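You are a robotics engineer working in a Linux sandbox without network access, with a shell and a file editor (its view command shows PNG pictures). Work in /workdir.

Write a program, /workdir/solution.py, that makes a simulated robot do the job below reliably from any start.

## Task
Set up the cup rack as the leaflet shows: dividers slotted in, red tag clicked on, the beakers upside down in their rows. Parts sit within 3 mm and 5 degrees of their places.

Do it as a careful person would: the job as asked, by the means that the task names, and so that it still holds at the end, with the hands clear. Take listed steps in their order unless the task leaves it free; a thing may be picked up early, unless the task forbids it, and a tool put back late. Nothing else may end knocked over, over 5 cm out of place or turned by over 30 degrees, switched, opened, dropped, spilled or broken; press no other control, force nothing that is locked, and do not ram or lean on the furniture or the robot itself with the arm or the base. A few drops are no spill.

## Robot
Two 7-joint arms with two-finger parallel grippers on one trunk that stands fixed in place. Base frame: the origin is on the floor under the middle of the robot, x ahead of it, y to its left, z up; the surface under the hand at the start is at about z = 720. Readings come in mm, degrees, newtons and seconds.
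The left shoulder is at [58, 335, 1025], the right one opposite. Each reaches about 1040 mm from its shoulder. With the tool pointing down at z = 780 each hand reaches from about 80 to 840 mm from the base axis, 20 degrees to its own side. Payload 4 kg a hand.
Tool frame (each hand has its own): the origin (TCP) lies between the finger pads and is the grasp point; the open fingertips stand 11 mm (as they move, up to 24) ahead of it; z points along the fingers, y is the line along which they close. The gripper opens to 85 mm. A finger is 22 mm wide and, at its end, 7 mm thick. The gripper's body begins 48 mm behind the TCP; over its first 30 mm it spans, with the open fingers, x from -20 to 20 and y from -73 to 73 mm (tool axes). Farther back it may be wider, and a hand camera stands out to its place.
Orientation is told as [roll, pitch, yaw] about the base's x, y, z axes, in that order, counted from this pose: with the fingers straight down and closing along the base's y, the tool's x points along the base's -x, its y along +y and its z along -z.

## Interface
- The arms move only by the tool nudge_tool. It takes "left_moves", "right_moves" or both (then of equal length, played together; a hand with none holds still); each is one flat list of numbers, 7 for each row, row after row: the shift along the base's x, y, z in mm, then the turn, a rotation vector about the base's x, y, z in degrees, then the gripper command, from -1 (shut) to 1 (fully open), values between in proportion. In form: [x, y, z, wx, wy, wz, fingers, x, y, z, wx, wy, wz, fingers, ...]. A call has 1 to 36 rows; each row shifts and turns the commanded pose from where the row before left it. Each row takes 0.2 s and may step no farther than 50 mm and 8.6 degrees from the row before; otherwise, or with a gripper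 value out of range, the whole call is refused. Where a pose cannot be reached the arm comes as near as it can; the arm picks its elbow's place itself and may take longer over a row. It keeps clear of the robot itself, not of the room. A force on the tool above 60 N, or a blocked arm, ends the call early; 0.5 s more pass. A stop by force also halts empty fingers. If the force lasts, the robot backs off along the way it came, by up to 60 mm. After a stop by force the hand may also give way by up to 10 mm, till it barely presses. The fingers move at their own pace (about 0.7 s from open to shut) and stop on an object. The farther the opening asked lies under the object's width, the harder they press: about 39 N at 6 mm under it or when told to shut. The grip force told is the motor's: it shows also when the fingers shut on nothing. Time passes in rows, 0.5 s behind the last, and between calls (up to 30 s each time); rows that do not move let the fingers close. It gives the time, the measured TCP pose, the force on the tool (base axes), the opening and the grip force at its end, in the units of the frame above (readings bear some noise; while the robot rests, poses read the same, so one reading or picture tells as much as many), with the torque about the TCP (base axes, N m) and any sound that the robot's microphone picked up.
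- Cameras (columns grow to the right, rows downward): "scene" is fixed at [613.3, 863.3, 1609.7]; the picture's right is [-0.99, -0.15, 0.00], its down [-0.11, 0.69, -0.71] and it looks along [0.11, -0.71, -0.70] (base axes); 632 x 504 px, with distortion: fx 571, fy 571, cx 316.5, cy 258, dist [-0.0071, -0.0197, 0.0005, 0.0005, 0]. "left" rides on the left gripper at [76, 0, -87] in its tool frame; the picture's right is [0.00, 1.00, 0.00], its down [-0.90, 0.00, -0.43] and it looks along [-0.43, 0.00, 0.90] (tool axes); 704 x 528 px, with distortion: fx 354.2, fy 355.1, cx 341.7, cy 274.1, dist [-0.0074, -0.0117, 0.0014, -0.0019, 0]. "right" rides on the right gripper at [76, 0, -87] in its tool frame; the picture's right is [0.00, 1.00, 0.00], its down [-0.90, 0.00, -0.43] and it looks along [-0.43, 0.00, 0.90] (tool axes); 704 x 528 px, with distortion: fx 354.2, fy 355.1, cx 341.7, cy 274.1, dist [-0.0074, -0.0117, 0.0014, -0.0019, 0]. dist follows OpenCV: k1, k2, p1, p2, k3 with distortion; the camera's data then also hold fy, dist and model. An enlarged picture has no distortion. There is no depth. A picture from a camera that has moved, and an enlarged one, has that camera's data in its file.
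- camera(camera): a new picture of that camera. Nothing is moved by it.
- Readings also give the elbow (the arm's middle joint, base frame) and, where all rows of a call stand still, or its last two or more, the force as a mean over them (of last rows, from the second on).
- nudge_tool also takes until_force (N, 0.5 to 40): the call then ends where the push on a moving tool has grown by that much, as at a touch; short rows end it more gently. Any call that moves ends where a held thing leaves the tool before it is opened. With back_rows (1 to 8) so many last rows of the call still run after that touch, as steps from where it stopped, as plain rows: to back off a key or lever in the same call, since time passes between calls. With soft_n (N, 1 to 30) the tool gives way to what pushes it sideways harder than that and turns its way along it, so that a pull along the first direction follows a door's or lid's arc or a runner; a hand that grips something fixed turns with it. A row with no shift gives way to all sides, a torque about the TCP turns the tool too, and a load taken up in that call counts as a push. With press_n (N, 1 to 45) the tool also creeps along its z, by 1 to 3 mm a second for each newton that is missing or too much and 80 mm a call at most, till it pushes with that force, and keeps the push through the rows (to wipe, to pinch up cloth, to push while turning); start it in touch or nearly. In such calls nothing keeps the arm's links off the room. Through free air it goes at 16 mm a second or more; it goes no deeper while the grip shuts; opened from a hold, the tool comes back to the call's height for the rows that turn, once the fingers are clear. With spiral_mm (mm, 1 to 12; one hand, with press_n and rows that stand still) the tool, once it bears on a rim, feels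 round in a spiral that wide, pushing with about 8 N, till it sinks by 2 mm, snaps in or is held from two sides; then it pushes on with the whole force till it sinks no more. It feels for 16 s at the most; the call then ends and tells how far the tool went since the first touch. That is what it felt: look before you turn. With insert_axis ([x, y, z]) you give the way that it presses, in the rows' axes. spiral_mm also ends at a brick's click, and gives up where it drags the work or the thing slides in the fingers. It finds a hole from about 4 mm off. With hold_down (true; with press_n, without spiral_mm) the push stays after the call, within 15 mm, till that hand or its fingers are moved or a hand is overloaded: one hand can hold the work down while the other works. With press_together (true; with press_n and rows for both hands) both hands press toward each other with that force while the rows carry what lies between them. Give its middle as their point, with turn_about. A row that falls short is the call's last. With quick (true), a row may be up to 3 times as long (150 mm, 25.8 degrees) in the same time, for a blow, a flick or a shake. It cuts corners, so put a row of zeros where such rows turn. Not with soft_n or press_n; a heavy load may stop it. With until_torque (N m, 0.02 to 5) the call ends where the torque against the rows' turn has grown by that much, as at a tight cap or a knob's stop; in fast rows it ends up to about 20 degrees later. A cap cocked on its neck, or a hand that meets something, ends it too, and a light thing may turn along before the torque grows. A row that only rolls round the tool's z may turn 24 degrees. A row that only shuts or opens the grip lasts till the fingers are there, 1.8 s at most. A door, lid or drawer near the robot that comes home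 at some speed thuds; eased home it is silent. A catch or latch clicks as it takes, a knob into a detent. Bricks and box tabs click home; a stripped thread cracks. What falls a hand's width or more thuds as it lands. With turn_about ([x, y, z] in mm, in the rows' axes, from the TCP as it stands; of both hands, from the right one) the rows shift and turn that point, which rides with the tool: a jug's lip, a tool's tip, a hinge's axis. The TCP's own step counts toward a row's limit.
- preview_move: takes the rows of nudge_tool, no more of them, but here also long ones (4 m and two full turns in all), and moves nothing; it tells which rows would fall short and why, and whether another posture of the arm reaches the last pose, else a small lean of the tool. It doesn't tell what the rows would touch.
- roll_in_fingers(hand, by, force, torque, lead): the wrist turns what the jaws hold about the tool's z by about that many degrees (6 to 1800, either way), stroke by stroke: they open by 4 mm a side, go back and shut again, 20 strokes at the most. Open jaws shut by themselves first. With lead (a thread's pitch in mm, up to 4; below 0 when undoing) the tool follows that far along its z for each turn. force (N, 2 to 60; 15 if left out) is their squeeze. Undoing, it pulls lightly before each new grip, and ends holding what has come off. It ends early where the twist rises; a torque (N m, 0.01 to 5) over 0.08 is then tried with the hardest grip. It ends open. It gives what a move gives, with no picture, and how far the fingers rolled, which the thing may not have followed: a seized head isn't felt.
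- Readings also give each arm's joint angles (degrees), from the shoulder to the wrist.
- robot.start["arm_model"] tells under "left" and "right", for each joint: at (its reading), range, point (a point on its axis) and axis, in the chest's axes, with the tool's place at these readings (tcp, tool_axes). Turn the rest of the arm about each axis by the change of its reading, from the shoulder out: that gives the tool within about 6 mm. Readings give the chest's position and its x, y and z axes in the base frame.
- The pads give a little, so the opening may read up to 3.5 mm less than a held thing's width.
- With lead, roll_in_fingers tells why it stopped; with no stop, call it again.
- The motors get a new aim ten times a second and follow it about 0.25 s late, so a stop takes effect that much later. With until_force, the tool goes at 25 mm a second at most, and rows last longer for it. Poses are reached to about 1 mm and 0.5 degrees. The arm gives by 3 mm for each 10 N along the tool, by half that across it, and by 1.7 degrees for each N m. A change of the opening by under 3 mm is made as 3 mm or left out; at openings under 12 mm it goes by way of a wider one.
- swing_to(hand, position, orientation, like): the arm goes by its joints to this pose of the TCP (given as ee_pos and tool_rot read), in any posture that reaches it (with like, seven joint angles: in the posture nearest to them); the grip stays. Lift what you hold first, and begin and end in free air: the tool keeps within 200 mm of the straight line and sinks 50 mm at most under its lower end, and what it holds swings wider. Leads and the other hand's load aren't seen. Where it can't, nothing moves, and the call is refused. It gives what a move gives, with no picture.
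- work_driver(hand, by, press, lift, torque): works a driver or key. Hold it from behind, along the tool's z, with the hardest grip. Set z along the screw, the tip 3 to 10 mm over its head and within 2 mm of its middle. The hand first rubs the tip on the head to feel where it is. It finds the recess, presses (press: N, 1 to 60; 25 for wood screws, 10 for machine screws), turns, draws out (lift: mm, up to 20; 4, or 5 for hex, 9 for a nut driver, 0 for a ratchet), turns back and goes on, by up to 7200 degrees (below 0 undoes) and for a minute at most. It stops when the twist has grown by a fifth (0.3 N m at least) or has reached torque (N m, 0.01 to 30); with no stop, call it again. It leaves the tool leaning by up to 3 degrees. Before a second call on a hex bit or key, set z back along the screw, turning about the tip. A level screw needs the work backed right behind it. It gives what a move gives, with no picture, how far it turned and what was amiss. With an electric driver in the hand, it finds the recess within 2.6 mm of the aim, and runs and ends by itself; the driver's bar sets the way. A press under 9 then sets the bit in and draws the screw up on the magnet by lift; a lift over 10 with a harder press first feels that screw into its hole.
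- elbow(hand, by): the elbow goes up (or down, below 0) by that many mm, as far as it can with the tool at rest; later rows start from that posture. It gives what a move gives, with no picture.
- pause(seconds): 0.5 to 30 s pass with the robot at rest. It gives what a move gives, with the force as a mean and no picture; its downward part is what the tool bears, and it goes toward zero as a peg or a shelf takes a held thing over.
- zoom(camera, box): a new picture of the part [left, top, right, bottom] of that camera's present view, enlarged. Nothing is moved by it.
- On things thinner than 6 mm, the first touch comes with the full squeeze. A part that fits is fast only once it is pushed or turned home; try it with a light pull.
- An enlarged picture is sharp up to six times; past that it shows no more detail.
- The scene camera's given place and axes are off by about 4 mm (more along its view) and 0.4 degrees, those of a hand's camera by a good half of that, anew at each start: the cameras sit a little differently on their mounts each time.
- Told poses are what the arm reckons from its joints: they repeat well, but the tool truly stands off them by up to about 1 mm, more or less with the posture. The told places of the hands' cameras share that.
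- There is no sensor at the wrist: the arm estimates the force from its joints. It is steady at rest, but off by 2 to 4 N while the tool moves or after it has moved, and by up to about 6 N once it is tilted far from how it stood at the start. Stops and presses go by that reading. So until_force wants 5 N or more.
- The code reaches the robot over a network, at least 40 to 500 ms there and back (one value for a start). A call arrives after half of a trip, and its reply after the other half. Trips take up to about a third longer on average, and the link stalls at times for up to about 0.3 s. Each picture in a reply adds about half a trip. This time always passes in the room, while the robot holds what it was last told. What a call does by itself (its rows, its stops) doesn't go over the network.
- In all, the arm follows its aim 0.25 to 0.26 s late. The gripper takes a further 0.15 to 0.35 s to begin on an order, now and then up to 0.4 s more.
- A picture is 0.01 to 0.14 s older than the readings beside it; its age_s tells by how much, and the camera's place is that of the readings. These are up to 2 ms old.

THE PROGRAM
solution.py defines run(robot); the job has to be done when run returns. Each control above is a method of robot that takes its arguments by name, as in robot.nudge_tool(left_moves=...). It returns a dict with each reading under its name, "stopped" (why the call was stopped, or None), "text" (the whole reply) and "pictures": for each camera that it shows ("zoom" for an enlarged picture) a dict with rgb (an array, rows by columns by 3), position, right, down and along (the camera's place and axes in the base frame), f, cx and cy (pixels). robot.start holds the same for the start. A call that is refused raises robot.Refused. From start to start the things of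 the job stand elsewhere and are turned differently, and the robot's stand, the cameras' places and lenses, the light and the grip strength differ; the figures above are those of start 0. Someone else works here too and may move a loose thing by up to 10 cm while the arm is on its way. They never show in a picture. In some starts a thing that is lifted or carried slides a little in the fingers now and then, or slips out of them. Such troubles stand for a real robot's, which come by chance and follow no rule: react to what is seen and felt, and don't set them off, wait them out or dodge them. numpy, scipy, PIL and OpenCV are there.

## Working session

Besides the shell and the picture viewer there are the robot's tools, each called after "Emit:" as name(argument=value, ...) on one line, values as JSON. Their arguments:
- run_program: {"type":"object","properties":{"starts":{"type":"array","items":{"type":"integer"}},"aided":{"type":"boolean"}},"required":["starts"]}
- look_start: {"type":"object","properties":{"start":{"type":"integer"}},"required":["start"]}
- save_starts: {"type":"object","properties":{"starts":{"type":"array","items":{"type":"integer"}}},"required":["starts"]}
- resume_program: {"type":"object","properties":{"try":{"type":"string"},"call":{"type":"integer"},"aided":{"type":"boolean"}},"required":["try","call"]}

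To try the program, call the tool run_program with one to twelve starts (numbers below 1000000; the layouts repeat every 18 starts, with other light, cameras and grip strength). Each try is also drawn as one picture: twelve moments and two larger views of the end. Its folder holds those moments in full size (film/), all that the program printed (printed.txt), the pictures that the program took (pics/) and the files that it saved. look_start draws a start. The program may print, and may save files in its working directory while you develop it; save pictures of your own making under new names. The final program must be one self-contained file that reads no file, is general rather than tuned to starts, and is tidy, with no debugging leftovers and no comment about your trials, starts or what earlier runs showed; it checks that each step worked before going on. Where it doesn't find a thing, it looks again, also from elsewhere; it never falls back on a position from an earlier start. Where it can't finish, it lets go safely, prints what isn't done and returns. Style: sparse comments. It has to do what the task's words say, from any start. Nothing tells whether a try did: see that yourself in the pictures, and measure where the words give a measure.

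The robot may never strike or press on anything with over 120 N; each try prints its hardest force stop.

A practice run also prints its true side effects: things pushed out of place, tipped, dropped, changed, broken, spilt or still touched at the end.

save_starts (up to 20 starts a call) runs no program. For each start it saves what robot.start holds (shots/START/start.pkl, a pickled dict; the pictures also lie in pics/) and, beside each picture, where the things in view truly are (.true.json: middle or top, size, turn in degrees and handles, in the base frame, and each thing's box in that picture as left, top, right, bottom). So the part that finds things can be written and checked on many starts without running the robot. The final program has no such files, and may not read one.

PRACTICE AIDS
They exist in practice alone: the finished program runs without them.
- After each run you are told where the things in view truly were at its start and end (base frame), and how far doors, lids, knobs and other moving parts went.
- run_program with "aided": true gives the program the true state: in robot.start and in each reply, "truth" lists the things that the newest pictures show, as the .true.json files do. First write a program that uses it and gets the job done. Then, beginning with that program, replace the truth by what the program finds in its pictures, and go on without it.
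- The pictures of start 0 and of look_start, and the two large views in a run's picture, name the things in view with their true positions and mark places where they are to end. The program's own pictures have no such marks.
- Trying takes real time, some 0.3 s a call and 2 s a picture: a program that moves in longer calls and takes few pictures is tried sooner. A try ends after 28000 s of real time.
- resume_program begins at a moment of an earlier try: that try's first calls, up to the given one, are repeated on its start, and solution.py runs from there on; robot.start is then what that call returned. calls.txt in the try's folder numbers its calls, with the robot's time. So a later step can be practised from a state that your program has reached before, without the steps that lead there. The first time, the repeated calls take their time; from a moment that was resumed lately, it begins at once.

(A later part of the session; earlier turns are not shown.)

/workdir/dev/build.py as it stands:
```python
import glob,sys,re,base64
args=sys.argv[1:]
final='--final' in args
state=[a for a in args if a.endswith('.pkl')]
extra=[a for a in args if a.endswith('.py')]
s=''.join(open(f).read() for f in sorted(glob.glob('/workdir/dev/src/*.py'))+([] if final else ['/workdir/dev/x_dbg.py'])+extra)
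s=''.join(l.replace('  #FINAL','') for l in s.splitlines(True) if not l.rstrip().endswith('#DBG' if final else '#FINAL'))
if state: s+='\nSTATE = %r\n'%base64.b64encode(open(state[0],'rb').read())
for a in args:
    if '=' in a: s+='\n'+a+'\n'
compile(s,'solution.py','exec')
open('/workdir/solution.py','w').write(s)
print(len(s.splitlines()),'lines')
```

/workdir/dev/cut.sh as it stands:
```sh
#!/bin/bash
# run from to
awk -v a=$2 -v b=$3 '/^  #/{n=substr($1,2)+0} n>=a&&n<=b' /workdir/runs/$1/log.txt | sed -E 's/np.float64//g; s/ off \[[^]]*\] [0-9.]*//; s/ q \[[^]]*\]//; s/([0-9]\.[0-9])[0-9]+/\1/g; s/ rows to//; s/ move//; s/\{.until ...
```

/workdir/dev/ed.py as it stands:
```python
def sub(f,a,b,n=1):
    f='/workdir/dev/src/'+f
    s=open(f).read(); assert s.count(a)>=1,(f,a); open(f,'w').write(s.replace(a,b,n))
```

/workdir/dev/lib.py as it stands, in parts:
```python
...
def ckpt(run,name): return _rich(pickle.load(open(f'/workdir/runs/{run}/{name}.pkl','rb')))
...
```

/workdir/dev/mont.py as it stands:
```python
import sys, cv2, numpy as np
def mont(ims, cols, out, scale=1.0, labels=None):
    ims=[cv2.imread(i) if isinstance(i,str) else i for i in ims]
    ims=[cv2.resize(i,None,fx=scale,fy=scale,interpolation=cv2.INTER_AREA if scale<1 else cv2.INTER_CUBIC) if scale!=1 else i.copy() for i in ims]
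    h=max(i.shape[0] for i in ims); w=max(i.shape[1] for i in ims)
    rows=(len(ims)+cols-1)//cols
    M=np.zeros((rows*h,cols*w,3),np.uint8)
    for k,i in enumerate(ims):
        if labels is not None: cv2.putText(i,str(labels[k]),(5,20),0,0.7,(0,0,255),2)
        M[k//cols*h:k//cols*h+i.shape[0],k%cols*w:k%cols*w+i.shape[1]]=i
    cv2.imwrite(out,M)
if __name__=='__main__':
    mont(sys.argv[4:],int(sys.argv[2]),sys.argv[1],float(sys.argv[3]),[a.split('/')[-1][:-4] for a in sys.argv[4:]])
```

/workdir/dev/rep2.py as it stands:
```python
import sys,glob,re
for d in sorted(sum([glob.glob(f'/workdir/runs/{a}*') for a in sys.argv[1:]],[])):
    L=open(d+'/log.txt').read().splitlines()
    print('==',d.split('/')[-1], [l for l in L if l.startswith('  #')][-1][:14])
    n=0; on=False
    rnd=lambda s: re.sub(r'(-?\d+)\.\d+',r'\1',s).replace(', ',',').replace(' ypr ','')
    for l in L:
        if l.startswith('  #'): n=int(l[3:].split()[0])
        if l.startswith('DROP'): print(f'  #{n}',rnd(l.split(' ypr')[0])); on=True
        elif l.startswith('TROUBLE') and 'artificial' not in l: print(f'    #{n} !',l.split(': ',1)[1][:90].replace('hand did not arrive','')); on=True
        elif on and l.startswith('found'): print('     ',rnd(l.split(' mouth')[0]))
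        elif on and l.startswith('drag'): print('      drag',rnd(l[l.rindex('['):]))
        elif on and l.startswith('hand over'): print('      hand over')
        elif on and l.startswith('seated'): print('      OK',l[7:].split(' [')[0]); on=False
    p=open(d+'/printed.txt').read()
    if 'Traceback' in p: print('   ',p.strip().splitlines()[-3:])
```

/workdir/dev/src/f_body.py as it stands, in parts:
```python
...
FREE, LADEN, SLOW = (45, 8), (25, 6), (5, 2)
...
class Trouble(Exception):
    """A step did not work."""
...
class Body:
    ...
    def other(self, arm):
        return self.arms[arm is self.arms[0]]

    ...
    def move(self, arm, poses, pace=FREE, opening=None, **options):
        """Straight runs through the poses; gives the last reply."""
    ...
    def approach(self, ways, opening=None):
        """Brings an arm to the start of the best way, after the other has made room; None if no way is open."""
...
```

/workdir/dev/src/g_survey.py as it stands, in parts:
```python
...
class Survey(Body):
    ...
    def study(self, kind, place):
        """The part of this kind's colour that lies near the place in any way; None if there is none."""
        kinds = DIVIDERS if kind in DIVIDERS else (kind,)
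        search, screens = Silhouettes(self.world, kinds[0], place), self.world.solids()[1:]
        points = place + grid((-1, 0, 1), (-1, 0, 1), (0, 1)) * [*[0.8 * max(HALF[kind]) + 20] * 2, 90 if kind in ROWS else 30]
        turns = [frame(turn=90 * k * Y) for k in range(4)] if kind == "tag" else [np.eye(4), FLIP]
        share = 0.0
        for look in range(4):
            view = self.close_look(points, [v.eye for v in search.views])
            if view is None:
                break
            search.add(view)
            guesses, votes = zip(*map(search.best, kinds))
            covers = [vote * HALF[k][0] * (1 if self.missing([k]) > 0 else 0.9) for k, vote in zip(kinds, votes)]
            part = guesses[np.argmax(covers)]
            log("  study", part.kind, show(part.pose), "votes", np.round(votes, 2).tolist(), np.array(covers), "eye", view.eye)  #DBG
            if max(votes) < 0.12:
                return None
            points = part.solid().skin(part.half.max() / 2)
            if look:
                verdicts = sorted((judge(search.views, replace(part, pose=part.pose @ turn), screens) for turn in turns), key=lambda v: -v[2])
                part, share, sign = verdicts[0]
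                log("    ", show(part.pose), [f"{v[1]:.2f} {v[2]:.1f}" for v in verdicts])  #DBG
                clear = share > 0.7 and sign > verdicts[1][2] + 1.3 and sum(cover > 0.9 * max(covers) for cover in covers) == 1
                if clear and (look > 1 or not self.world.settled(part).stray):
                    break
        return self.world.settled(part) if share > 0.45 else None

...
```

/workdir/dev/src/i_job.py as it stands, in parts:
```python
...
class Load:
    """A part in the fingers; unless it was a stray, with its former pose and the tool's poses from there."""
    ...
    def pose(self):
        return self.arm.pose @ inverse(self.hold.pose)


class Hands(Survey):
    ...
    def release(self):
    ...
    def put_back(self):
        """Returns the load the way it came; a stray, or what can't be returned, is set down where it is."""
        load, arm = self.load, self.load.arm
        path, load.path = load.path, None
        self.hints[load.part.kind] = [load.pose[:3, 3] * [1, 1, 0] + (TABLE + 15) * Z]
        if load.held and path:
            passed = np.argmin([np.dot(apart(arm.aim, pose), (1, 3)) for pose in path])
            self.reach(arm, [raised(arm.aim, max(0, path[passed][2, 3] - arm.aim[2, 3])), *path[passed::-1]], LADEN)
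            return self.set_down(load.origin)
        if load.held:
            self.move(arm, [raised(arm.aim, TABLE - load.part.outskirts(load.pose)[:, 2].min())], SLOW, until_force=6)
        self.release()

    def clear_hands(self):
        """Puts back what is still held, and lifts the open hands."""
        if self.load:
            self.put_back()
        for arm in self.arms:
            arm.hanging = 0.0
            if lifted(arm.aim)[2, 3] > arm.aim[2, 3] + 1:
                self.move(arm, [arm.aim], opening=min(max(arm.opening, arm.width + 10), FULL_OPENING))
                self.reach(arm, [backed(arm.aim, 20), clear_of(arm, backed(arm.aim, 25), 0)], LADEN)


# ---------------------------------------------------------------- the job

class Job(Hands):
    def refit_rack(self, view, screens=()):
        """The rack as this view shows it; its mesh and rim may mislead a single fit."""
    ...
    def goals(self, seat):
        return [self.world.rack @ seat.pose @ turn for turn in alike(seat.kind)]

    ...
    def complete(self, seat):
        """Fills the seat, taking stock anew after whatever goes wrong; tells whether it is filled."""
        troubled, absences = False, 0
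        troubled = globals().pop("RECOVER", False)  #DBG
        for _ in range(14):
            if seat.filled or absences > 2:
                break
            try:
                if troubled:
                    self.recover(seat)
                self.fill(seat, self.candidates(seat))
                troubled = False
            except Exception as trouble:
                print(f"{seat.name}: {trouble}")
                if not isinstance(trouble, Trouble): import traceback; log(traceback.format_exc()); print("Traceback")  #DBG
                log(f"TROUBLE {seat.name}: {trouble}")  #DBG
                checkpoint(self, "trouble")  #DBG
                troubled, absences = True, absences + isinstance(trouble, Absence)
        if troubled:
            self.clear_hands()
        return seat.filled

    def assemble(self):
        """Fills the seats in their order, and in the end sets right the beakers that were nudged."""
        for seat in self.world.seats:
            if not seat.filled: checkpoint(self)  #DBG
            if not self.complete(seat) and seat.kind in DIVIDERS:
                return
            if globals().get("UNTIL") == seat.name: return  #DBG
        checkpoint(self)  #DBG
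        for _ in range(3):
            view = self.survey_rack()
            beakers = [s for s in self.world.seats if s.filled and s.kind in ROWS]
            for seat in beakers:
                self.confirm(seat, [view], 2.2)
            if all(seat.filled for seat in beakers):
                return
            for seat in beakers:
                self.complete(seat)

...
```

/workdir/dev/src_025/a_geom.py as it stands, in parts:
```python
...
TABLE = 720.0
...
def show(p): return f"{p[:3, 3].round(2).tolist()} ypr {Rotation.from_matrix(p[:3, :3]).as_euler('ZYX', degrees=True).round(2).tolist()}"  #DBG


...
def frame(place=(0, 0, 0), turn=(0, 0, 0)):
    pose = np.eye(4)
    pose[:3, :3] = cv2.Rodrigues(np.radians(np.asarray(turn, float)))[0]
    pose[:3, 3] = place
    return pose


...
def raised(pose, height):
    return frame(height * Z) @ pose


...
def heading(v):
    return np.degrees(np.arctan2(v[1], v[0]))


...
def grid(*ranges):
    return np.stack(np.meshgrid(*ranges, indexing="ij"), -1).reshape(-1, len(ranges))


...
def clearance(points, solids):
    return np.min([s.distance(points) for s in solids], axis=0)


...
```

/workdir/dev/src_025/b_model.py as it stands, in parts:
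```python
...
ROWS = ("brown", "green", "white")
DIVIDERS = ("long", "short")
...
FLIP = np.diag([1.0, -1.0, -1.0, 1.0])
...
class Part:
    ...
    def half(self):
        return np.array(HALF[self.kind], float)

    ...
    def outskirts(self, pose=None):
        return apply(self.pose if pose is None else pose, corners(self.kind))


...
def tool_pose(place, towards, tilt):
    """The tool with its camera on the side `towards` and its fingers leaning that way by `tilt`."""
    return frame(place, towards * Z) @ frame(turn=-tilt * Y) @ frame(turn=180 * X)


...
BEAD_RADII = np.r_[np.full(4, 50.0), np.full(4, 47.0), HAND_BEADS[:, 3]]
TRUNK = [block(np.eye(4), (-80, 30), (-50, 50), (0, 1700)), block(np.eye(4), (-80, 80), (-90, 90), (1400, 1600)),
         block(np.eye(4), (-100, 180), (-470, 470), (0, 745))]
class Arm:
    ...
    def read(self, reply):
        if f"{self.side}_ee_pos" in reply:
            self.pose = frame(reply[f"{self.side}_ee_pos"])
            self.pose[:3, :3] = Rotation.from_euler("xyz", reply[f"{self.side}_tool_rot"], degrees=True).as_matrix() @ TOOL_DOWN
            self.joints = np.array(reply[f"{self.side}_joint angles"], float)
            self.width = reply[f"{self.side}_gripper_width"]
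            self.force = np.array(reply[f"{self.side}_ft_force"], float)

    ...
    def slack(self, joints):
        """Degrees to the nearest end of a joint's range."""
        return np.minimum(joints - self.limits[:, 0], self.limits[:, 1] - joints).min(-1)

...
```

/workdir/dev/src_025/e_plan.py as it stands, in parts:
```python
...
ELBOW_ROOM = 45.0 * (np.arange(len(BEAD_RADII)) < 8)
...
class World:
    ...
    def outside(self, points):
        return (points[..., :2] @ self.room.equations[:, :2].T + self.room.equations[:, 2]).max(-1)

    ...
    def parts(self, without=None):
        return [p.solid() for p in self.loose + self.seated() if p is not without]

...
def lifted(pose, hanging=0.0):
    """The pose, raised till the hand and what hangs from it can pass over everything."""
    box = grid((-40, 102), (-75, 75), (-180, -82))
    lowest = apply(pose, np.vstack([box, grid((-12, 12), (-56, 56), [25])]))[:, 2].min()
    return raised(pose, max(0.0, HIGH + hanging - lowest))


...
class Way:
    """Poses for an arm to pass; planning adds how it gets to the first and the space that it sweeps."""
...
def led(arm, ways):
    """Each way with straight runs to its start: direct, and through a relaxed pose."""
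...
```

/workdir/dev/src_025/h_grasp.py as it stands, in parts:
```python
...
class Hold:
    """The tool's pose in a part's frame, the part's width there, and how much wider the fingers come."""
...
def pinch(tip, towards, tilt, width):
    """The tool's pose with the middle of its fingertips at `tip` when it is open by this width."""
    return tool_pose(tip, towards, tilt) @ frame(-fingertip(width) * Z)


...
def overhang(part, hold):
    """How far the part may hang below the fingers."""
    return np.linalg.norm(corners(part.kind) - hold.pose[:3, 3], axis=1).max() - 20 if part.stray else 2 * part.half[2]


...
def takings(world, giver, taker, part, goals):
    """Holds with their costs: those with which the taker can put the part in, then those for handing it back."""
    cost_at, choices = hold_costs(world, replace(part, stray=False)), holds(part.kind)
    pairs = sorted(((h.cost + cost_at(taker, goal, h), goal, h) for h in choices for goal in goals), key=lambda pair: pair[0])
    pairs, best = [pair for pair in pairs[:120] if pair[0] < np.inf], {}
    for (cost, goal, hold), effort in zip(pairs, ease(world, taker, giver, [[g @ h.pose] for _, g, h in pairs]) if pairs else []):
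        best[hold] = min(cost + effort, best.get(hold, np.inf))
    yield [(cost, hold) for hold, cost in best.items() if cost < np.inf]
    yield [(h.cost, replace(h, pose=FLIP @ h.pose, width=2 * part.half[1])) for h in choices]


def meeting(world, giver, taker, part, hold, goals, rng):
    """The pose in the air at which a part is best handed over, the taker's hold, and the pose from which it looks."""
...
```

```bash
cd /workdir && python3 dev/rep2.py 026_ | cut -c1-120 | head -60; dev/cut.sh 026_start7 0 75 150 | grep -vE "^ #.* (left|right) [0-9]+ \[.*F \[[^]]*\] *$" | head -70
```

```text
== 026_start7   #1381 5952.1
    #33 ! it was not found
      found green [448,-466,766][172,-7,174] stray
    #60 ! no arm can bring it there
      found green [449,-465,765][22,3,-173] stray
    #89 ! no arm can bring it there
      found green [449,-467,766][-95,-0,171] stray
    #111 ! the right  (stopped in row 7 (right hand): the held thing left the tool
      found green [453,-467,764][-120,-0,180] stray
    #140 ! no arm can bring it there
      found green [453,-467,764][-90,-0,180] stray
    #167 ! no arm can bring it there
      found green [456,-465,764][-131,-0,-180] stray
    #196 ! no arm can bring it there
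      found green [451,-463,766][175,-9,177] stray
    #225 ! no arm can bring it there
      found green [455,-466,765][-110,-5,-178] stray
    #254 ! no arm can bring it there
      found green [450,-462,766][-127,-2,170] stray
    #283 ! no arm can bring it there
      found green [456,-466,765][-88,-4,-176] stray
    #310 ! no arm can bring it there
      found green [451,-461,766][-40,10,179] stray
    #339 ! no arm can bring it there
      found green [451,-461,766][-76,8,170] stray
    #368 ! no arm can bring it there
      found green [455,-462,764][-129,3,177] stray
    #397 ! no arm can bring it there
      OK white beaker 1
    #559 ! the right  (out of reach)
      found white [868,-544,818][159,-29,-8] stray
      found green [462,-463,767][139,-43,-162] stray
    #633 ! it is not where it was taken to be
    #710 ! the left  (out of reach)
      found white [884,-554,824][-170,-15,149] stray
      found green [467,-466,768][-75,19,144] stray
    #752 ! it is not where it was taken to be
      found white [656,-373,764][112,-0,0] stray
      found green [466,-467,768][53,21,-146] stray
    #782 ! no arm can get at it
      found white [656,-373,763][-67,0,-0] stray
      found green [466,-467,768][98,-9,-142] stray
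    #803 ! no arm can get at it
      found white [608,-426,752][-17,-11,178] stray
      found green [466,-465,768][66,12,-141] stray
    #842 ! the fingers did not close on it
      found white [655,-793,852][-41,-4,-90] stray
      found green [463,-463,769][28,38,-147] stray
      drag [-30  26   0. ]
    #888 ! it had to be freed first
      found white [559,-468,763][177,-0,-0] stray
      found green [465,-464,768][67,2,-141] stray
    #910 ! no arm can get at it
      found white [681,-64,755][-96,-74,-35] stray
      found green [463,-464,768][118,-35,-149] stray
    #976 ! the fingers did not close on it
      found white [764,-675,790][155,-26,-164] stray
      found green [468,-466,768][56,21,-148] stray
    #1104 ! the fingers did not close on it
      found white [655,-365,756][-31,-8,-172] stray
CHECKPOINT 3
take green right cost 2.1 [392.2,-688.7,764.1] ypr [-0.0,-0.0,-0.0] -> [392.7,-689.8,764.0] ypr [-0.0,-0.0,-0.0] share 0.9 hold [-3.2,3.2,37.3] ypr [-
 #7 767.1 right 6 [389.6 -686.7 801.4] w 57.0 F [-0.7 -0.5 -1.1] uf8 
 gripped at 768.4
 #9 769.7 right 3 [389.6 -686.7 816.4] w 45.8 F [-1.7 -0.5 -2.2] uf25 
 rack [584.1,-446.6,718.7] ypr [-135.2,-0.2,-0.1] share 0.8
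 held [-1.9,-0.8,-0.5] ypr [0.0,0.0,0.0] share 0.9 views 1
 #13 779.0 right 10 [555.6 -469.2 807.8] w 45.8 F [-0.6 -2. -2. ] uf8 
 #15 781.3 right 2 [556.5 -469.1 798.8] w 45.8 F [0.7 -1.5 -0.7] uf7 stopped in row 2 (right hand)
 rack [584.3,-447.0,719.0] ypr [-135.2,-0.2,-0.1] share 0.8
seated green beaker 3 [0.0,-1.9,0.7] ypr [-0.0,-0.0,-0.0] share 0.9
take green right cost 1.6 [558.6,-469.9,764.8] ypr [-135.2,-0.2,-0.1] -> [559.0,-469.8,765.9] ypr [-135.2,-0.2,-0.1] share 0.9 hold [3.2,-3.2,37.3] yp
 #23 791.0 right 6 [554.7 -469.8 803.4] w 57.0 F [-1.9 -1.7 -1.8] uf8 
 gripped at 792.5
 #25 793.6 right 2 [554.7 -469.8 809.3] w 45.8 F [-0.7 -1.8 -3.9] uf25 
 rack [584.3,-447.0,718.7] ypr [-135.0,-0.0,-0.2] share 0.7
 held [0.8,0.7,-0.1] ypr [0.0,-0.0,-0.0] share 0.9 views 1
 #30 800.0 right 3 [555.9 -470.1 798.4] w 45.8 F [-1. -0.9 -0.9] uf7 stopped in row 3 (right hand)
 rack [584.1,-446.8,719.0] ypr [-135.2,-0.2,-0.1] share 0.8
seated green beaker 3 [0.0,-0.2,0.7] ypr [-0.0,-0.0,-0.0] share 0.9
CHECKPOINT 34
TROUBLE green beaker 4: it was not found
CHECKPOINT 34
 rack [583.7,-446.1,718.7] ypr [-135.2,-0.2,-0.0] share 0.8
noted [('white',234,-644,762),('white',284,-590,762),('white',335,-535,762),('white',342,-744,761)]
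noted [('white',335,-537,763)]
 study green [456.0,-482.6,768.6] ypr [106.1,38.5,-172.6] votes [1.0] [28.3] eye [489.4 -365.9 988.9]
 study green [453.6,-470.6,764.6] ypr [52.4,9.8,176.2] votes [0.8] [24.8] eye [329.7 -480.7 987.1]
 [452.5,-470.8,760.1] ypr [53.9,6.8,179.0] ['0.4 -0.4','0.3 -2.1']
 study green [450.3,-468.6,763.0] ypr [-179.8,-5.1,-174.0] votes [0.8] [22.7] eye [519.1 -578.7 986.4]
 [451.4,-468.5,761.0] ypr [175.3,-3.8,-176.9] ['0.5 0.7','0.3 -3.8']
 study green [450.5,-467.9,763.6] ypr [174.3,-4.6,-177.6] votes [0.7] [22.] eye [511.3 -466.2 985.8]
 [448.4,-466.1,763.3] ypr [172.4,-7.4,174.2] ['0.7 2.5','0.3 -4.8']
found green [448.4,-466.1,766.3] ypr [172.4,-7.4,174.2] stray mouth -45.1
take green right cost 3.8 [448.4,-466.1,766.3] ypr [172.4,-7.4,174.2] -> [450.1,-464.0,766.5] ypr [171.6,-7.4,174.2] share 0.4 hold [2.4,4.2,-37.5] yp
 #51 897.2 right 7 [450.9 -466. 802.9] w 69.3 F [-0.7 -1. -1.6] uf8 
 gripped at 899.1
 #53 902.0 right 11 [451. -465.9 854.1] w 55.3 F [-1.6 -1.6 -3.4] uf25 
 hand over failed: it can't be handed over
 hand over failed: it can't be handed over
 hand over failed: it can't be handed over
 hand over failed: it can't be handed over
 hand over failed: it can't be handed over
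 hand over failed: it can't be handed over
TROUBLE green beaker 4: no arm can bring it there
CHECKPOINT 60
 #61 917.9 right 23 [451. -465.9 795.3] w 55.3 F [-1.4 -2.4 -0.5] uf6 stopped in row 23 (right hand)
 rack [583.8,-446.3,718.4] ypr [-135.2,-0.2,-0.0] share 0.8
noted [('white',234,-645,762),('white',284,-590,762),('white',335,-535,762),('white',342,-744,761)]
noted [('white',335,-538,763)]
 study green [454.0,-470.6,787.8] ypr [106.0,31.1,10.5] votes [0.8] [24.3] eye [428.2 -350.6 991.1]
 study green [446.5,-462.0,766.3] ypr [62.8,-3.3,-163.1] votes [0.7] [21.7] eye [556.8 -526.5 989.5]
 [445.6,-462.4,766.1] ypr [69.3,-5.3,-160.1] ['0.5 0.2','0.4 -1.8']
 study green [446.8,-462.9,767.3] ypr [123.1,-19.1,-175.4] votes [0.7] [21.2] eye [339.2 -653.3 988.3]
 [447.7,-465.6,761.6] ypr [126.4,-8.0,-176.3] ['0.6 0.8','0.4 -3.4']
 study green [451.5,-465.8,763.9] ypr [21.4,0.5,-173.0] votes [0.7] [20.4] eye [319.9 -460.1 988.1]
 [449.5,-465.6,760.6] ypr [22.9,3.3,-173.3] ['0.5 -0.1','0.4 -4.5']
found green [449.5,-465.6,765.6] ypr [22.9,3.3,-173.3] stray mouth -40.3
```

View /workdir/runs/026_start7/film.png

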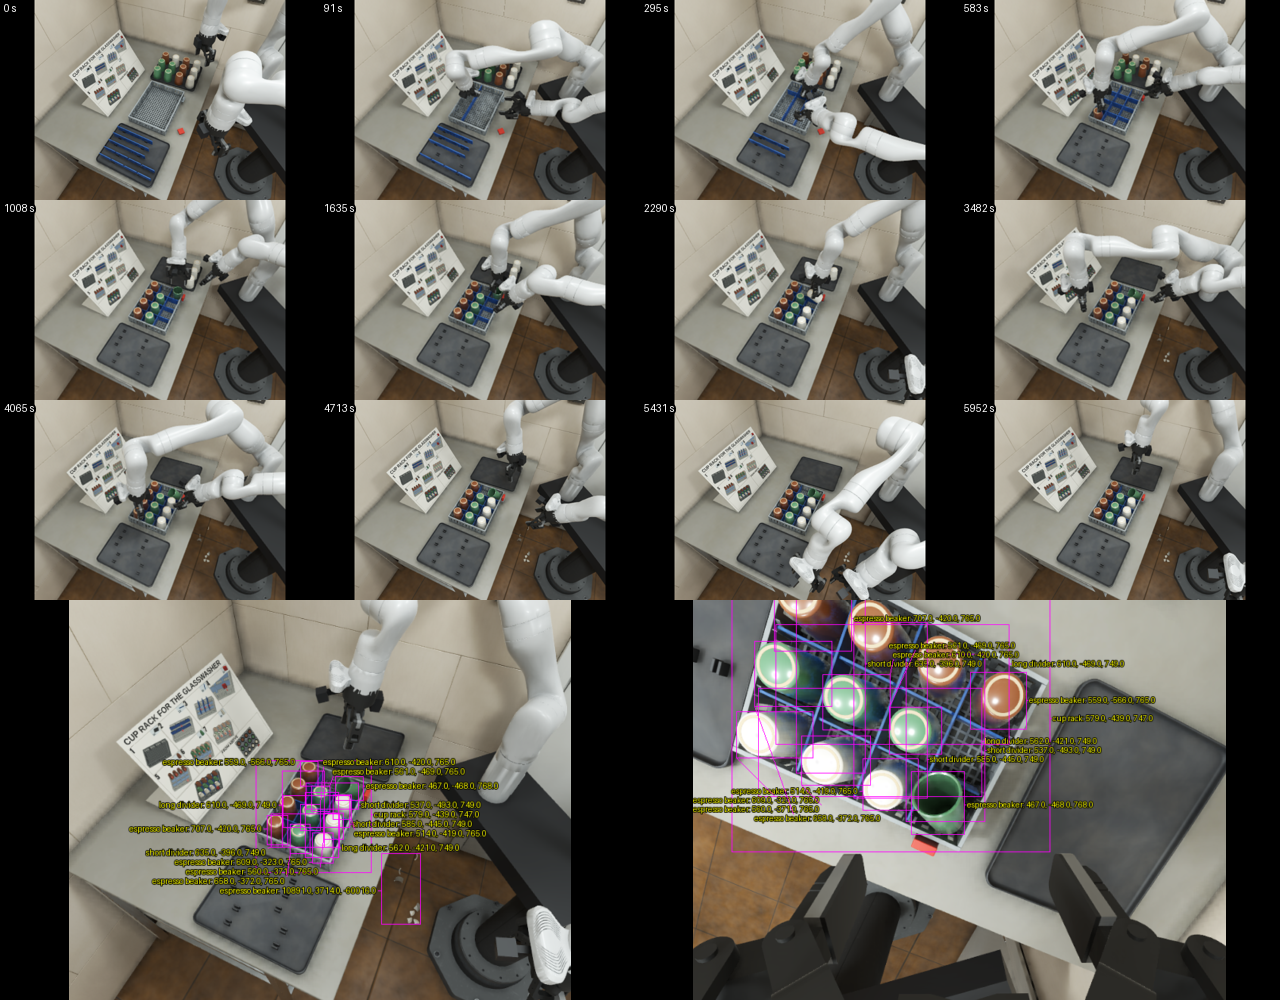

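```bash
cd /workdir && dev/cut.sh 026_start7 505 562 165 | grep -vE "^ (rack|side view|study)|^ \[" | cut -c1-170 | tail -52
```

```text
seated white beaker 3 [-1.5,0.1,0.3] ypr [-0.0,-0.0,-0.0] share 0.9
CHECKPOINT 514
 #515 2439.2 right 8 [282.4 -585.7 846.9] w 56.3 F [-0.5 -2.9 -2.8] 
take white right cost 4.1 [284.7,-589.6,761.3] ypr [0.0,-0.0,-0.0] -> [285.2,-590.4,762.7] ypr [0.0,-0.0,0.0] share 1.0 hold [-2.2,3.9,37.3] ypr [-60.0,-12.0,180.0] 
 #517 2440.3 right 1 [282.9 -586.5 830.1] w 56.3 F [-0.5 -2.5 -2.4] 
 #518 2442.3 right 6 [282.9 -586.5 800.1] w 56.3 F [-1. -0.6 -2.2] uf8 
 #519 2444.3 right 1 [282.9 -586.5 800.1] w 44.8 F [0.6 -0.9 -0.6] 
 gripped at 2444.3
 #520 2445.6 right 3 [282.9 -586.5 815.1] w 44.8 F [-1.2 -3. -4. ] uf25 
 #521 2449.1 right 13 [458.1 -469.4 860.4] w 44.8 F [-5.4 -2.8 -0.6] 
 #522 2450.0 right 1 [458.1 -469.4 860.4] w 44.8 F [-9.1 -3.2 6.3] 
 held [2.1,-9.4,-7.0] ypr [0.0,0.0,0.0] share 0.9 views 1
 #524 2453.1 right 1 [448.7 -465.4 860.4] w 44.8 F [-2.4 -0.5 -2.7] 
 #525 2454.4 right 10 [448.7 -465.4 815.1] w 44.8 F [0.6 -1.4 -3.2] uf8 stopped in row 3 (right hand)
 #526 2455.3 right 1 [451. -465.7 860.4] w 44.8 F [0. -2.3 -3.2] 
 #527 2456.9 left 3 [508.9 -303.5 845.7] w 85.0 F [-1.1 -4.2 1.5] 
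 lean ['41:0.9','28:0.5','23:0.5','10:0.4','4:0.4','3:0.4','14:0.3','19:0.3','29:0.2']
 #530 2466.2 left 20 [453.5 109.1 980. ] w 85.0 F [1.5 -5. 0.9] 
hand over [550.8,-334.6,955.6] ypr [5.4,10.2,114.6] [-4.5,-0.0,-37.3] ypr [-0.0,12.0,-0.0]
 #531 2472.9 right 20 [546.9 -373.9 958.1] w 44.8 F [-1. -2.5 -4.5] 
 #532 2476.4 left 14 [517.9 -187.6 1028.7] w 85.0 F [-1.4 -3.4 0.9] 
 in the air [0.0,1.2,2.2] ypr [-1.5,0.6,0.2] 0.7
 #535 2482.3 left 3 [532.5 -251.9 994.8] w 79.1 F [-0.9 -3. 1.4] uf8 
 #536 2485.4 left 12 [545.3 -300.4 969.6] w 79.1 F [-2.3 -3.5 1.1] uf8 
 #537 2487.4 left 1 [545.3 -300.4 969.6] w 53.9 F [-2.3 -3.7 1.8] 
 #538 2488.7 right 1 [546.9 -373.9 958.1] w 64.8 F [0.2 0.1 -1.1] 
 #539 2490.6 right 6 [531.6 -425.6 984.3] w 64.8 F [-0.9 -0.2 -3.4] 
 #540 2491.7 right 2 [516.3 -477.4 1010.6] w 64.8 F [0.1 -2.2 -1.4] 
 #541 2494.8 right 12 [285.1 -725. 980. ] w 64.8 F [0.1 -1.3 -2.7] 
 #542 2495.8 right 1 [285.1 -725. 980. ] w 64.8 F [-0.9 -1. -3.3] 
hand over [550.8,-334.6,947.2] ypr [-32.8,3.8,94.2] [-3.2,3.2,37.3] ypr [-45.0,-12.0,180.0]
 #543 2501.2 left 13 [566.9 -301.6 951.4] w 53.9 F [-1.8 -4.6 2.7] 
 #544 2505.6 right 18 [442.8 -462.2 959. ] w 84.7 F [-1.2 -0.4 -3.4] 
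 in the air [-0.0,0.8,3.5] ypr [2.9,-0.4,-0.6] 0.8
 #547 2509.7 right 3 [488. -409.1 953.4] w 70.0 F [0. -0.8 -2.4] uf8 
 #548 2510.6 right 1 [488. -409.1 953.4] w 70.0 F [-2.1 -0.5 -4.5] uf8 
 #549 2513.7 right 12 [525.5 -367.5 948.8] w 70.0 F [-0.5 -1.4 -3.8] uf8 
 #550 2515.2 right 1 [525.5 -367.5 948.8] w 45.8 F [-0.9 -2.3 -3.9] 
 #551 2516.7 left 1 [566.9 -301.6 951.4] w 73.8 F [-1.6 -5.3 1. ] 
 #552 2518.6 left 6 [588.8 -246. 956.5] w 73.8 F [-2. -6. 1.5] 
 #553 2519.6 left 2 [610.8 -190.4 961.6] w 73.8 F [-1.7 -4.2 3.1] 
 #554 2524.9 left 22 [288.8 66. 1150. ] w 73.8 F [-0.6 -4. 1.2] 
 #555 2530.3 right 23 [458.6 -469.1 884.1] w 45.8 F [-0.3 -2.5 -1.1] 
 #556 2537.2 left 29 [576.8 -324. 842.4] w 84.7 F [-3.3 -4.6 2.6] 
 lean ['30:0.3','21:0.4','2:0.5','1:0.8','1:0.8','1:0.8','16:0.3','16:0.3','27:0.2']
 held [-2.0,-0.2,-3.1] ypr [0.0,-0.0,-0.0] share 1.0 views 1
 #559 2542.7 right 3 [459.4 -467.4 854.5] w 47.2 F [-13.6 -0.5 26.8] 
TROUBLE white beaker 4: the right hand did not arrive (out of reach)
CHECKPOINT 559
 #560 2544.2 right 15 [459.4 -467.4 782.4] w 49.7 F [-2.8 -3.2 -2.2] uf6 stopped in row 4 (right hand)
 #561 2546.0 right 1 [459.7 -466.6 856.4] w 56.7 F [-1.6 -3.4 -1.9] heard: crash
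 #562 2547.4 right 3 [459.7 -466.5 886.4] w 56.7 F [2.1 -0.1 -3.9] 
```

```bash
cd /workdir && cat > /tmp/t.py <<'E'
exec(open('/workdir/dev/lib.py').read())
job=ckpt('026_start7','trouble_060'); l=job.load
job.load=Load(job.arms[l['arm']], l['part'], Hold(**l['hold']), l['origin'], l['path'])
load=job.load; giver=load.arm; taker=job.other(giver); w=job.world
print(show(load.hold.pose), giver.pose[:3,3], taker.pose[:3,3], giver.joints, taker.joints)
seat=next(s for s in w.seats if not s.filled)
_e=ease
def ease(world,arm,other,paths):
    c=_e(world,arm,other,paths); print('ease',arm.side,len(paths),np.isfinite(c).sum())
    if len(paths[0])==1 and arm is giver or len(paths[0])==2:
        _,tr,reached=led(arm,[Way(arm,p) for p in paths])
        beads=arm.beads(tr.reshape(-1,7)).reshape(*tr.shape[:2],-1,3)
        stray=(world.outside(beads)+BEAD_RADII+ELBOW_ROOM).max(2); stray=stray.max(1)-np.maximum(stray[:,0],10)
        print('  reached',reached.sum(),'slack ok',(reached&(arm.slack(tr).min(1)>4)).sum(),'stray ok',(reached&(stray<40)).sum(),'trunk ok',(reached&((clearance(beads,TRUNK)-BEAD_RADII).min((1,2))>0)).sum(),'steps',(reached&(abs(np.diff(tr,axis=1)).max((1,2))<45)).sum())
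    return c
try: print(meeting(w,giver,taker,load.part,load.hold,job.goals(seat),np.random.default_rng(0))[0])
except Trouble as t: print(t)
E
python3 /tmp/t.py
```

```text
[1.35, 4.78, -36.06] ypr [60.33, -8.95, -0.47] [ 451.8 -465.7  906.7] [454.3 109.6 980.1] [-18.8  25.1  -1.6 102.2   3.5  55.3 127.2] [ 32.7  16.2   4.6 101.   -1.6  52.8   2.7]
it can't be handed over
```

```bash
cd /workdir && grep -B2 -h "^found white" runs/026_start7/log.txt runs/025_*/log.txt | grep -v "^--" | sed -E 's/([0-9]\.[0-9][0-9])[0-9]+/\1/g; s/ eye.*//; s/ypr \[[^]]*\]//; s/ mouth.*//' | paste - - - | sed -E 's/study white \[[^]]*\]//; s/\t +\[[^]]*\] / /; s/ +/ /g' | cut -c1-130; echo; grep -B2 -hE "^found (green|brown)" runs/025_*/log.txt | grep -v "^--" | sed -E 's/([0-9]\.[0-9][0-9])[0-9]+/\1/g; s/ eye.*//; s/ypr \[[^]]*\]//; s/ mouth.*//' | paste - - - | sed -E 's/study [a-z]* \[[^]]*\]//; s/\t +\[[^]]*\] / /; s/ +/ /g' | cut -c1-130 | awk 'NR%2'
```

```text
 votes [1.41] [39.4] ['0.52 -2.8', '0.34 -4.3']	found white [868.18, -544.44, 818.01] stray
 votes [0.81] [22.7] ['0.52 -2.2', '0.38 -4.7']	found white [884.43, -554.43, 824.13] stray
 votes [0.17] [4.8] ['0.96 3.6', '0.35 0.3']	found white [656.35, -373.07, 764.01] stray
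 votes [0.12] [3.4] ['0.95 6.2', '0.55 0.4']	found white [656.78, -373.38, 763.94] stray
 votes [0.14] [3.9] ['0.73 0.3', '0.67 0.0']	found white [608.68, -426.78, 752.66] stray
 votes [0.78] [21.9] ['0.56 -1.7', '0.31 -4.7']	found white [655.13, -793.15, 852.62] stray
 votes [0.15] [4.3] ['0.93 5.6', '0.42 0.0']	found white [559.37, -468.58, 763.78] stray
 votes [0.45] [12.7] ['0.56 -3.0', '0.43 -4.6']	found white [681.95, -64.2, 755.41] stray
 votes [1.1] [30.8] ['0.53 -3.0', '0.25 -11.9']	found white [764.42, -675.49, 790.14] stray
 votes [0.12] [3.4] ['0.70 0.3', '0.50 0.1']	found white [655.79, -365.7, 756.55] stray
 votes [0.62] [17.3] ['0.99 17.5', '0.68 11.3']	found white [663.8, -127.23, 780.91] stray
 votes [0.31] [8.6] ['0.98 17.3', '0.59 10.2']	found white [663.26, 19.13, 780.09] stray
 votes [0.68] [19.1] ['0.99 17.5', '0.69 10.5']	found white [661.42, -4.25, 779.43] stray

 votes [0.62] [17.4] ['0.76 10.7', '0.52 7.4']	found brown [830.11, -252.78, 779.93] stray
 votes [0.65] [18.3] ['0.99 16.6', '0.81 13.0']	found brown [731.03, -220.18, 782.09] stray
 votes [0.45] [12.7] ['0.81 12.1', '0.48 7.8']	found green [810.03, -303.58, 751.89] stray
 votes [0.68] [19.] ['0.93 16.1', '0.56 9.2']	found green [808.14, -305.02, 751.17] stray
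 votes [0.64] [17.9] ['0.95 16.8', '0.63 10.3']	found green [807.71, -305.31, 752.28] stray
 votes [0.66] [18.6] ['0.88 14.5', '0.49 8.5']	found green [805.78, -305.53, 750.79] stray
 votes [0.67] [18.7] ['0.93 15.3', '0.54 9.5']	found green [804.33, -305.88, 751.35] stray
 votes [0.86] [24.1] ['0.88 15.6', '0.57 10.0']	found brown [797.09, 16.24, 777.76] stray
 votes [0.62] [17.3] ['0.92 16.0', '0.59 9.7']	found green [729.87, -45.53, 779.59] stray
```

```bash
cd /workdir && ls runs/026_start7/fit_0[345]*.jpg | head -12; python3 dev/mont.py /tmp/m.png 3 0.62 $(ls runs/026_start7/fit_04*.jpg | head -6)
```

```text
runs/026_start7/fit_034.jpg
runs/026_start7/fit_036.jpg
runs/026_start7/fit_038.jpg
runs/026_start7/fit_040.jpg
runs/026_start7/fit_042.jpg
runs/026_start7/fit_044.jpg
runs/026_start7/fit_046.jpg
runs/026_start7/fit_049.jpg
```

View /tmp/m.png

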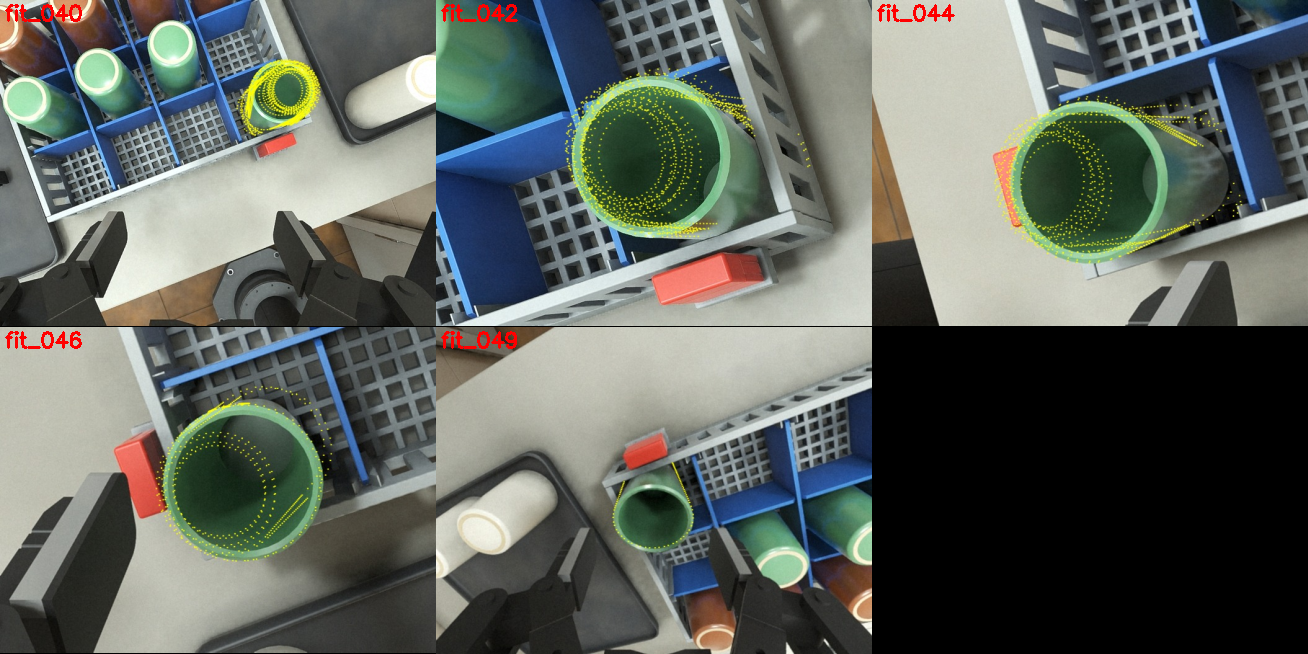

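```bash
cd /workdir && python3 - <<'E'
exec(open('dev/ed.py').read())
sub('h_grasp.py','''    yield [(h.cost, replace(h, pose=FLIP @ h.pose, width=2 * part.half[1])) for h in choices]
''','''    others = [replace(h, pose=FLIP @ h.pose, width=2 * part.half[1]) for h in choices]
    if part.kind in ROWS:
        others += [Hold(frame(level * Z, towards * Z) @ frame(turn=90 * Y) @ pinch(-12 * Z, 0, 0, 54), 54, 1.5)
                   for level, towards in grid((-12, -2), range(0, 360, 30))]
    yield [(h.cost, h) for h in others]
''')
sub('g_survey.py','''        share = 0.0
        for look in range(4):''','''        # Much else looks whitish.
        share, (least_vote, least_share) = 0.0, (0.2, 0.62) if kind == "white" else (0.12, 0.45)
        for look in range(4):''')
sub('g_survey.py','if max(votes) < 0.12:','if max(votes) < least_vote:')
sub('g_survey.py','if share > 0.45 else None','if share > least_share else None')
sub('i_job.py','''        """Returns the load the way it came; a stray, or what can't be returned, is set down where it is."""
        load, arm = self.load, self.load.arm
        path, load.path = load.path, None
        self.hints[load.part.kind] = [load.pose[:3, 3] * [1, 1, 0] + (TABLE + 15) * Z]
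''','''        """Returns the load the way it came; a stray, or what can't be returned, is laid aside."""
        load, arm = self.load, self.load.arm
        path, load.path = load.path, None
''')
sub('i_job.py','''        if load.held:
            self.move(arm, [raised(arm.aim, TABLE - load.part.outskirts(load.pose)[:, 2].min())], SLOW, until_force=6)
        self.release()
''','''        if load.held:
            self.lay_aside()
        self.hints[load.part.kind] = [load.pose[:3, 3] * [1, 1, 0] + (TABLE + 15) * Z]
        self.release()

    def lay_aside(self):
        """Lowers the load onto a tray or the table before the rack, where there is most room."""
        load, arm, world = self.load, self.load.arm, self.world
        arm.hanging = overhang(replace(load.part, stray=True), load.hold)
        spots = [store + [x, y, 0] for store in self.stores.values() for x, y in grid((-50, 0, 50), (-60, 0, 60))]
        spots += [world.rack[:3, 3] + 50 * Z] * (load.part.kind in DIVIDERS)
        ways = [Way(arm, [lifted(tool_pose(spot, heading(spot - arm.shoulder), 10), arm.hanging)], 300 / max(clearance(spot, world.parts()), 10))
                for spot in spots]
        try:
            self.approach(ways)
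        finally:
            if load.held:
                self.move(arm, [raised(arm.aim, TABLE - load.part.outskirts(load.pose)[:, 2].min())], SLOW, until_force=6)
''')
sub('i_job.py','''onto a tray or the table before the rack, where''','''onto a tray, or a divider into the rack, where''')
sub('i_job.py','''        """Fills the seat, taking stock anew after whatever goes wrong; tells whether it is filled."""
        troubled, absences = False, 0
        troubled = globals().pop("RECOVER", False)  #DBG
''','''        """Fills the seat, taking stock anew after whatever goes wrong."""
        troubled, absences = False, 0
        troubled = not seat.filled and globals().pop("RECOVER", False)  #DBG
''')
sub('i_job.py','''        if troubled:
            self.clear_hands()
        return seat.filled
''','''        if not seat.filled:
            raise Trouble(f"the {seat.name} could not be put in")
''')
sub('i_job.py','''            if not self.complete(seat) and seat.kind in DIVIDERS:
                return
''','''            self.complete(seat)
''')
E
cat > /tmp/t.py <<'E'
exec(open('/workdir/dev/lib.py').read())
job=ckpt('026_start7','trouble_060'); l=job.load
job.load=Load(job.arms[l['arm']], l['part'], Hold(**l['hold']), l['origin'], l['path'])
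load=job.load; giver=load.arm; taker=job.other(giver); w=job.world
seat=next(s for s in w.seats if not s.filled)
hold=load.hold; q=[a.joints.copy() for a in job.arms]
for k in range(2):
    t=time.time()
    try: pose,hold,look=meeting(w,giver,taker,load.part,hold,job.goals(seat),np.random.default_rng(0)); print(taker.side,show(pose),show(hold.pose),time.time()-t)
    except Trouble as t: print(t); break
    giver,taker=taker,giver; giver.hanging,taker.hanging=60,0
E
python3 /tmp/t.py
```

```text
left [503.5, -178.47, 911.62] ypr [88.84, -55.49, 161.47] [7.51, -4.33, -12.0] ypr [150.0, 90.0, 0.0] 0.8118939399719238
right [550.32, -334.63, 934.1] ypr [143.93, -19.1, -42.39] [2.27, 3.93, 37.36] ypr [-120.0, -12.0, -180.0] 2.242147207260132<sys>:0: UserWarning: Gimbal lock detected. Setting third angle to zero since it is not possible to uniquely determine all angles.
```

```bash
cd /workdir && python3 dev/build.py runs/025_start7/trouble_376.pkl
```

```text
2351 lines
```

Emit:
resume_program(try="025_start7", call=376, aided=true)

```text
start 7: the program ran to its end; ended at 1080 s after 180 calls; force stops 0; side effects: none; picture: runs/027_start7/film.png
truly, at the start (base frame, mm): 
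truly, at the end (base frame, mm): cup rack middle [580.0, -438.0, 747.0], turned -135.0 degrees; long divider middle [562.0, -420.0, 749.0], turned -135.0 degrees; long divider middle [610.0, -469.0, 749.0], turned 45.0 degrees; short divider middle [635.0, -395.0, 749.0], turned 135.0 degrees; short divider middle [586.0, -445.0, 749.0], turned 135.0 degrees; short divider middle [537.0, -492.0, 749.0], turned 135.0 degrees; espresso beaker middle [464.0, -467.0, 765.0], turned 2.0 degrees; espresso beaker middle [513.0, -419.0, 765.0], turned -14.0 degrees; espresso beaker middle [611.0, -322.0, 765.0], turned 30.0 degrees; espresso beaker middle [561.0, -370.0, 765.0], turned 47.0 degrees; espresso beaker middle [611.0, -419.0, 765.0], turned 15.0 degrees; espresso beaker middle [659.0, -371.0, 765.0], turned 1.0 degrees; espresso beaker middle [512.0, -517.0, 765.0], turned -5.0 degrees; espresso beaker middle [562.0, -468.0, 765.0], turned 123.0 degrees; espresso beaker middle [560.0, -565.0, 765.0], turned -13.0 degrees; espresso beaker middle [707.0, -419.0, 765.0], turned -25.0 degrees
green beaker 4: the right hand did not arrive (stopped in row 11 (right hand): the held thing left the tool; the commanded pose is now the measured one)
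green beaker 4: the fingers did not close on it
green beaker 4: the right hand did not arrive (stopped in row 4 (right hand): the held thing left the tool; the commanded pose is now the measured one)
the rack is set up
```

```bash
cd /workdir && python3 dev/rep2.py 027_ | cut -c1-120 | head -30; grep -E "^(seated|TRUE|  lean|hand over|  hand over|take)" runs/027_start7/log.txt | sed -E 's/([0-9]\.[0-9])[0-9]+/\1/g; s/ ypr \[[^]]*\]//g' | cut -c1-130 | head -48
```

```text
== 027_start7   #180 1079.4 
    #37 ! the right  (stopped in row 11 (right hand): the held thing left the too
    #49 ! the fingers did not close on it
    #62 ! the right  (stopped in row 4 (right hand): the held thing left the tool
      OK green beaker 4
take green right cost 3.1 [505.8, -518.8, 777.6] -> [507.8, -516.0, 777.9] share 0.4 hold [-3.9, -2.2, 37.3] 47
  lean ['28:0.3', '18:0.3', '7:0.4', '2:0.7', '2:0.7', '9:0.4', '13:0.4', '22:0.4', '28:0.3']
seated green beaker 3 [-1.0, 0.2, 0.6] share 1.0
take green right cost 2.3 [392.9, -688.2, 763.7] -> [393.3, -690.1, 764.2] share 0.9 hold [-3.2, 3.2, 37.3] 47
take green right cost 2.2 [481.8, -564.5, 765.7] -> [481.8, -565.5, 763.6] share 0.6 hold [-3.9, 2.2, 37.3] 47
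take green right cost 2.4 [480.8, -566.4, 765.9] -> [480.4, -565.6, 763.9] share 0.8 hold [-3.2, 3.2, 37.3] 47
take green right cost 2.4 [480.0, -562.2, 765.7] -> [480.5, -561.5, 764.7] share 0.6 hold [-3.2, 3.2, 37.3] 47
  lean ['41:0.3', '19:0.4', '12:0.7', '12:0.7', '9:0.4', '10:0.3', '15:0.2', '20:0.2', '30:0.2']
  lean ['31:0.2', '23:0.4', '10:0.4', '4:0.8', '3:0.8', '3:0.7', '7:0.5', '17:0.3', '26:0.2']
seated green beaker 4 [3.3, 3.1, 0.6] share 0.9
take green right cost 2.0 [511.1, -522.4, 764.6] -> [511.6, -523.1, 765.9] share 0.9 hold [2.2, -3.9, 37.3] 47
seated green beaker 4 [0.4, -0.6, 0.7] share 1.0
take white right cost 2.3 [342.1, -744.2, 761.3] -> [341.6, -743.8, 762.7] share 1.0 hold [-2.2, 3.9, 37.3] 47
seated white beaker 1 [0.1, -0.5, 0.5] share 0.9
take white right cost 6.0 [234.3, -645.1, 762.1] -> [235.2, -644.1, 762.8] share 1.0 hold [0.0, 4.5, 37.3] 47
seated white beaker 2 [1.1, -1.3, 0.5] share 0.9
take white right cost 4.4 [334.6, -537.4, 762.5] -> [335.4, -536.3, 762.9] share 1.0 hold [-3.2, 3.2, 37.3] 47
seated white beaker 3 [0.0, -0.9, 0.2] share 0.9
take white right cost 4.2 [284.5, -590.4, 762.1] -> [285.4, -590.3, 762.7] share 1.0 hold [-2.2, 3.9, 37.3] 47
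seated white beaker 4 [-0.7, -0.4, 0.5] share 1.0
seated brown beaker 1 [-0.2, -1.3, 0.2] share 0.9
seated brown beaker 2 [0.4, -0.4, 0.1] share 0.9
seated brown beaker 3 [0.8, 0.5, 0.1] share 0.9
seated brown beaker 4 [0.4, -0.7, 0.0] share 0.9
seated green beaker 1 [0.5, -1.2, 0.1] share 0.8
seated green beaker 2 [-0.1, -0.3, 0.0] share 0.8
seated green beaker 3 [-0.5, 0.6, -0.0] share 0.8
seated green beaker 4 [1.0, -0.4, 0.0] share 0.8
seated white beaker 1 [-0.1, -0.9, 0.0] share 1.0
seated white beaker 2 [0.7, -1.5, 0.0] share 1.0
seated white beaker 3 [0.2, -0.8, 0.0] share 0.9
seated white beaker 4 [0.0, -0.2, 0.0] share 1.0
TRUE 1.8 69.2 69.0 1.5 0.6 1.0 0.7 0.5 0.3 1.3 0.5 1.0
```

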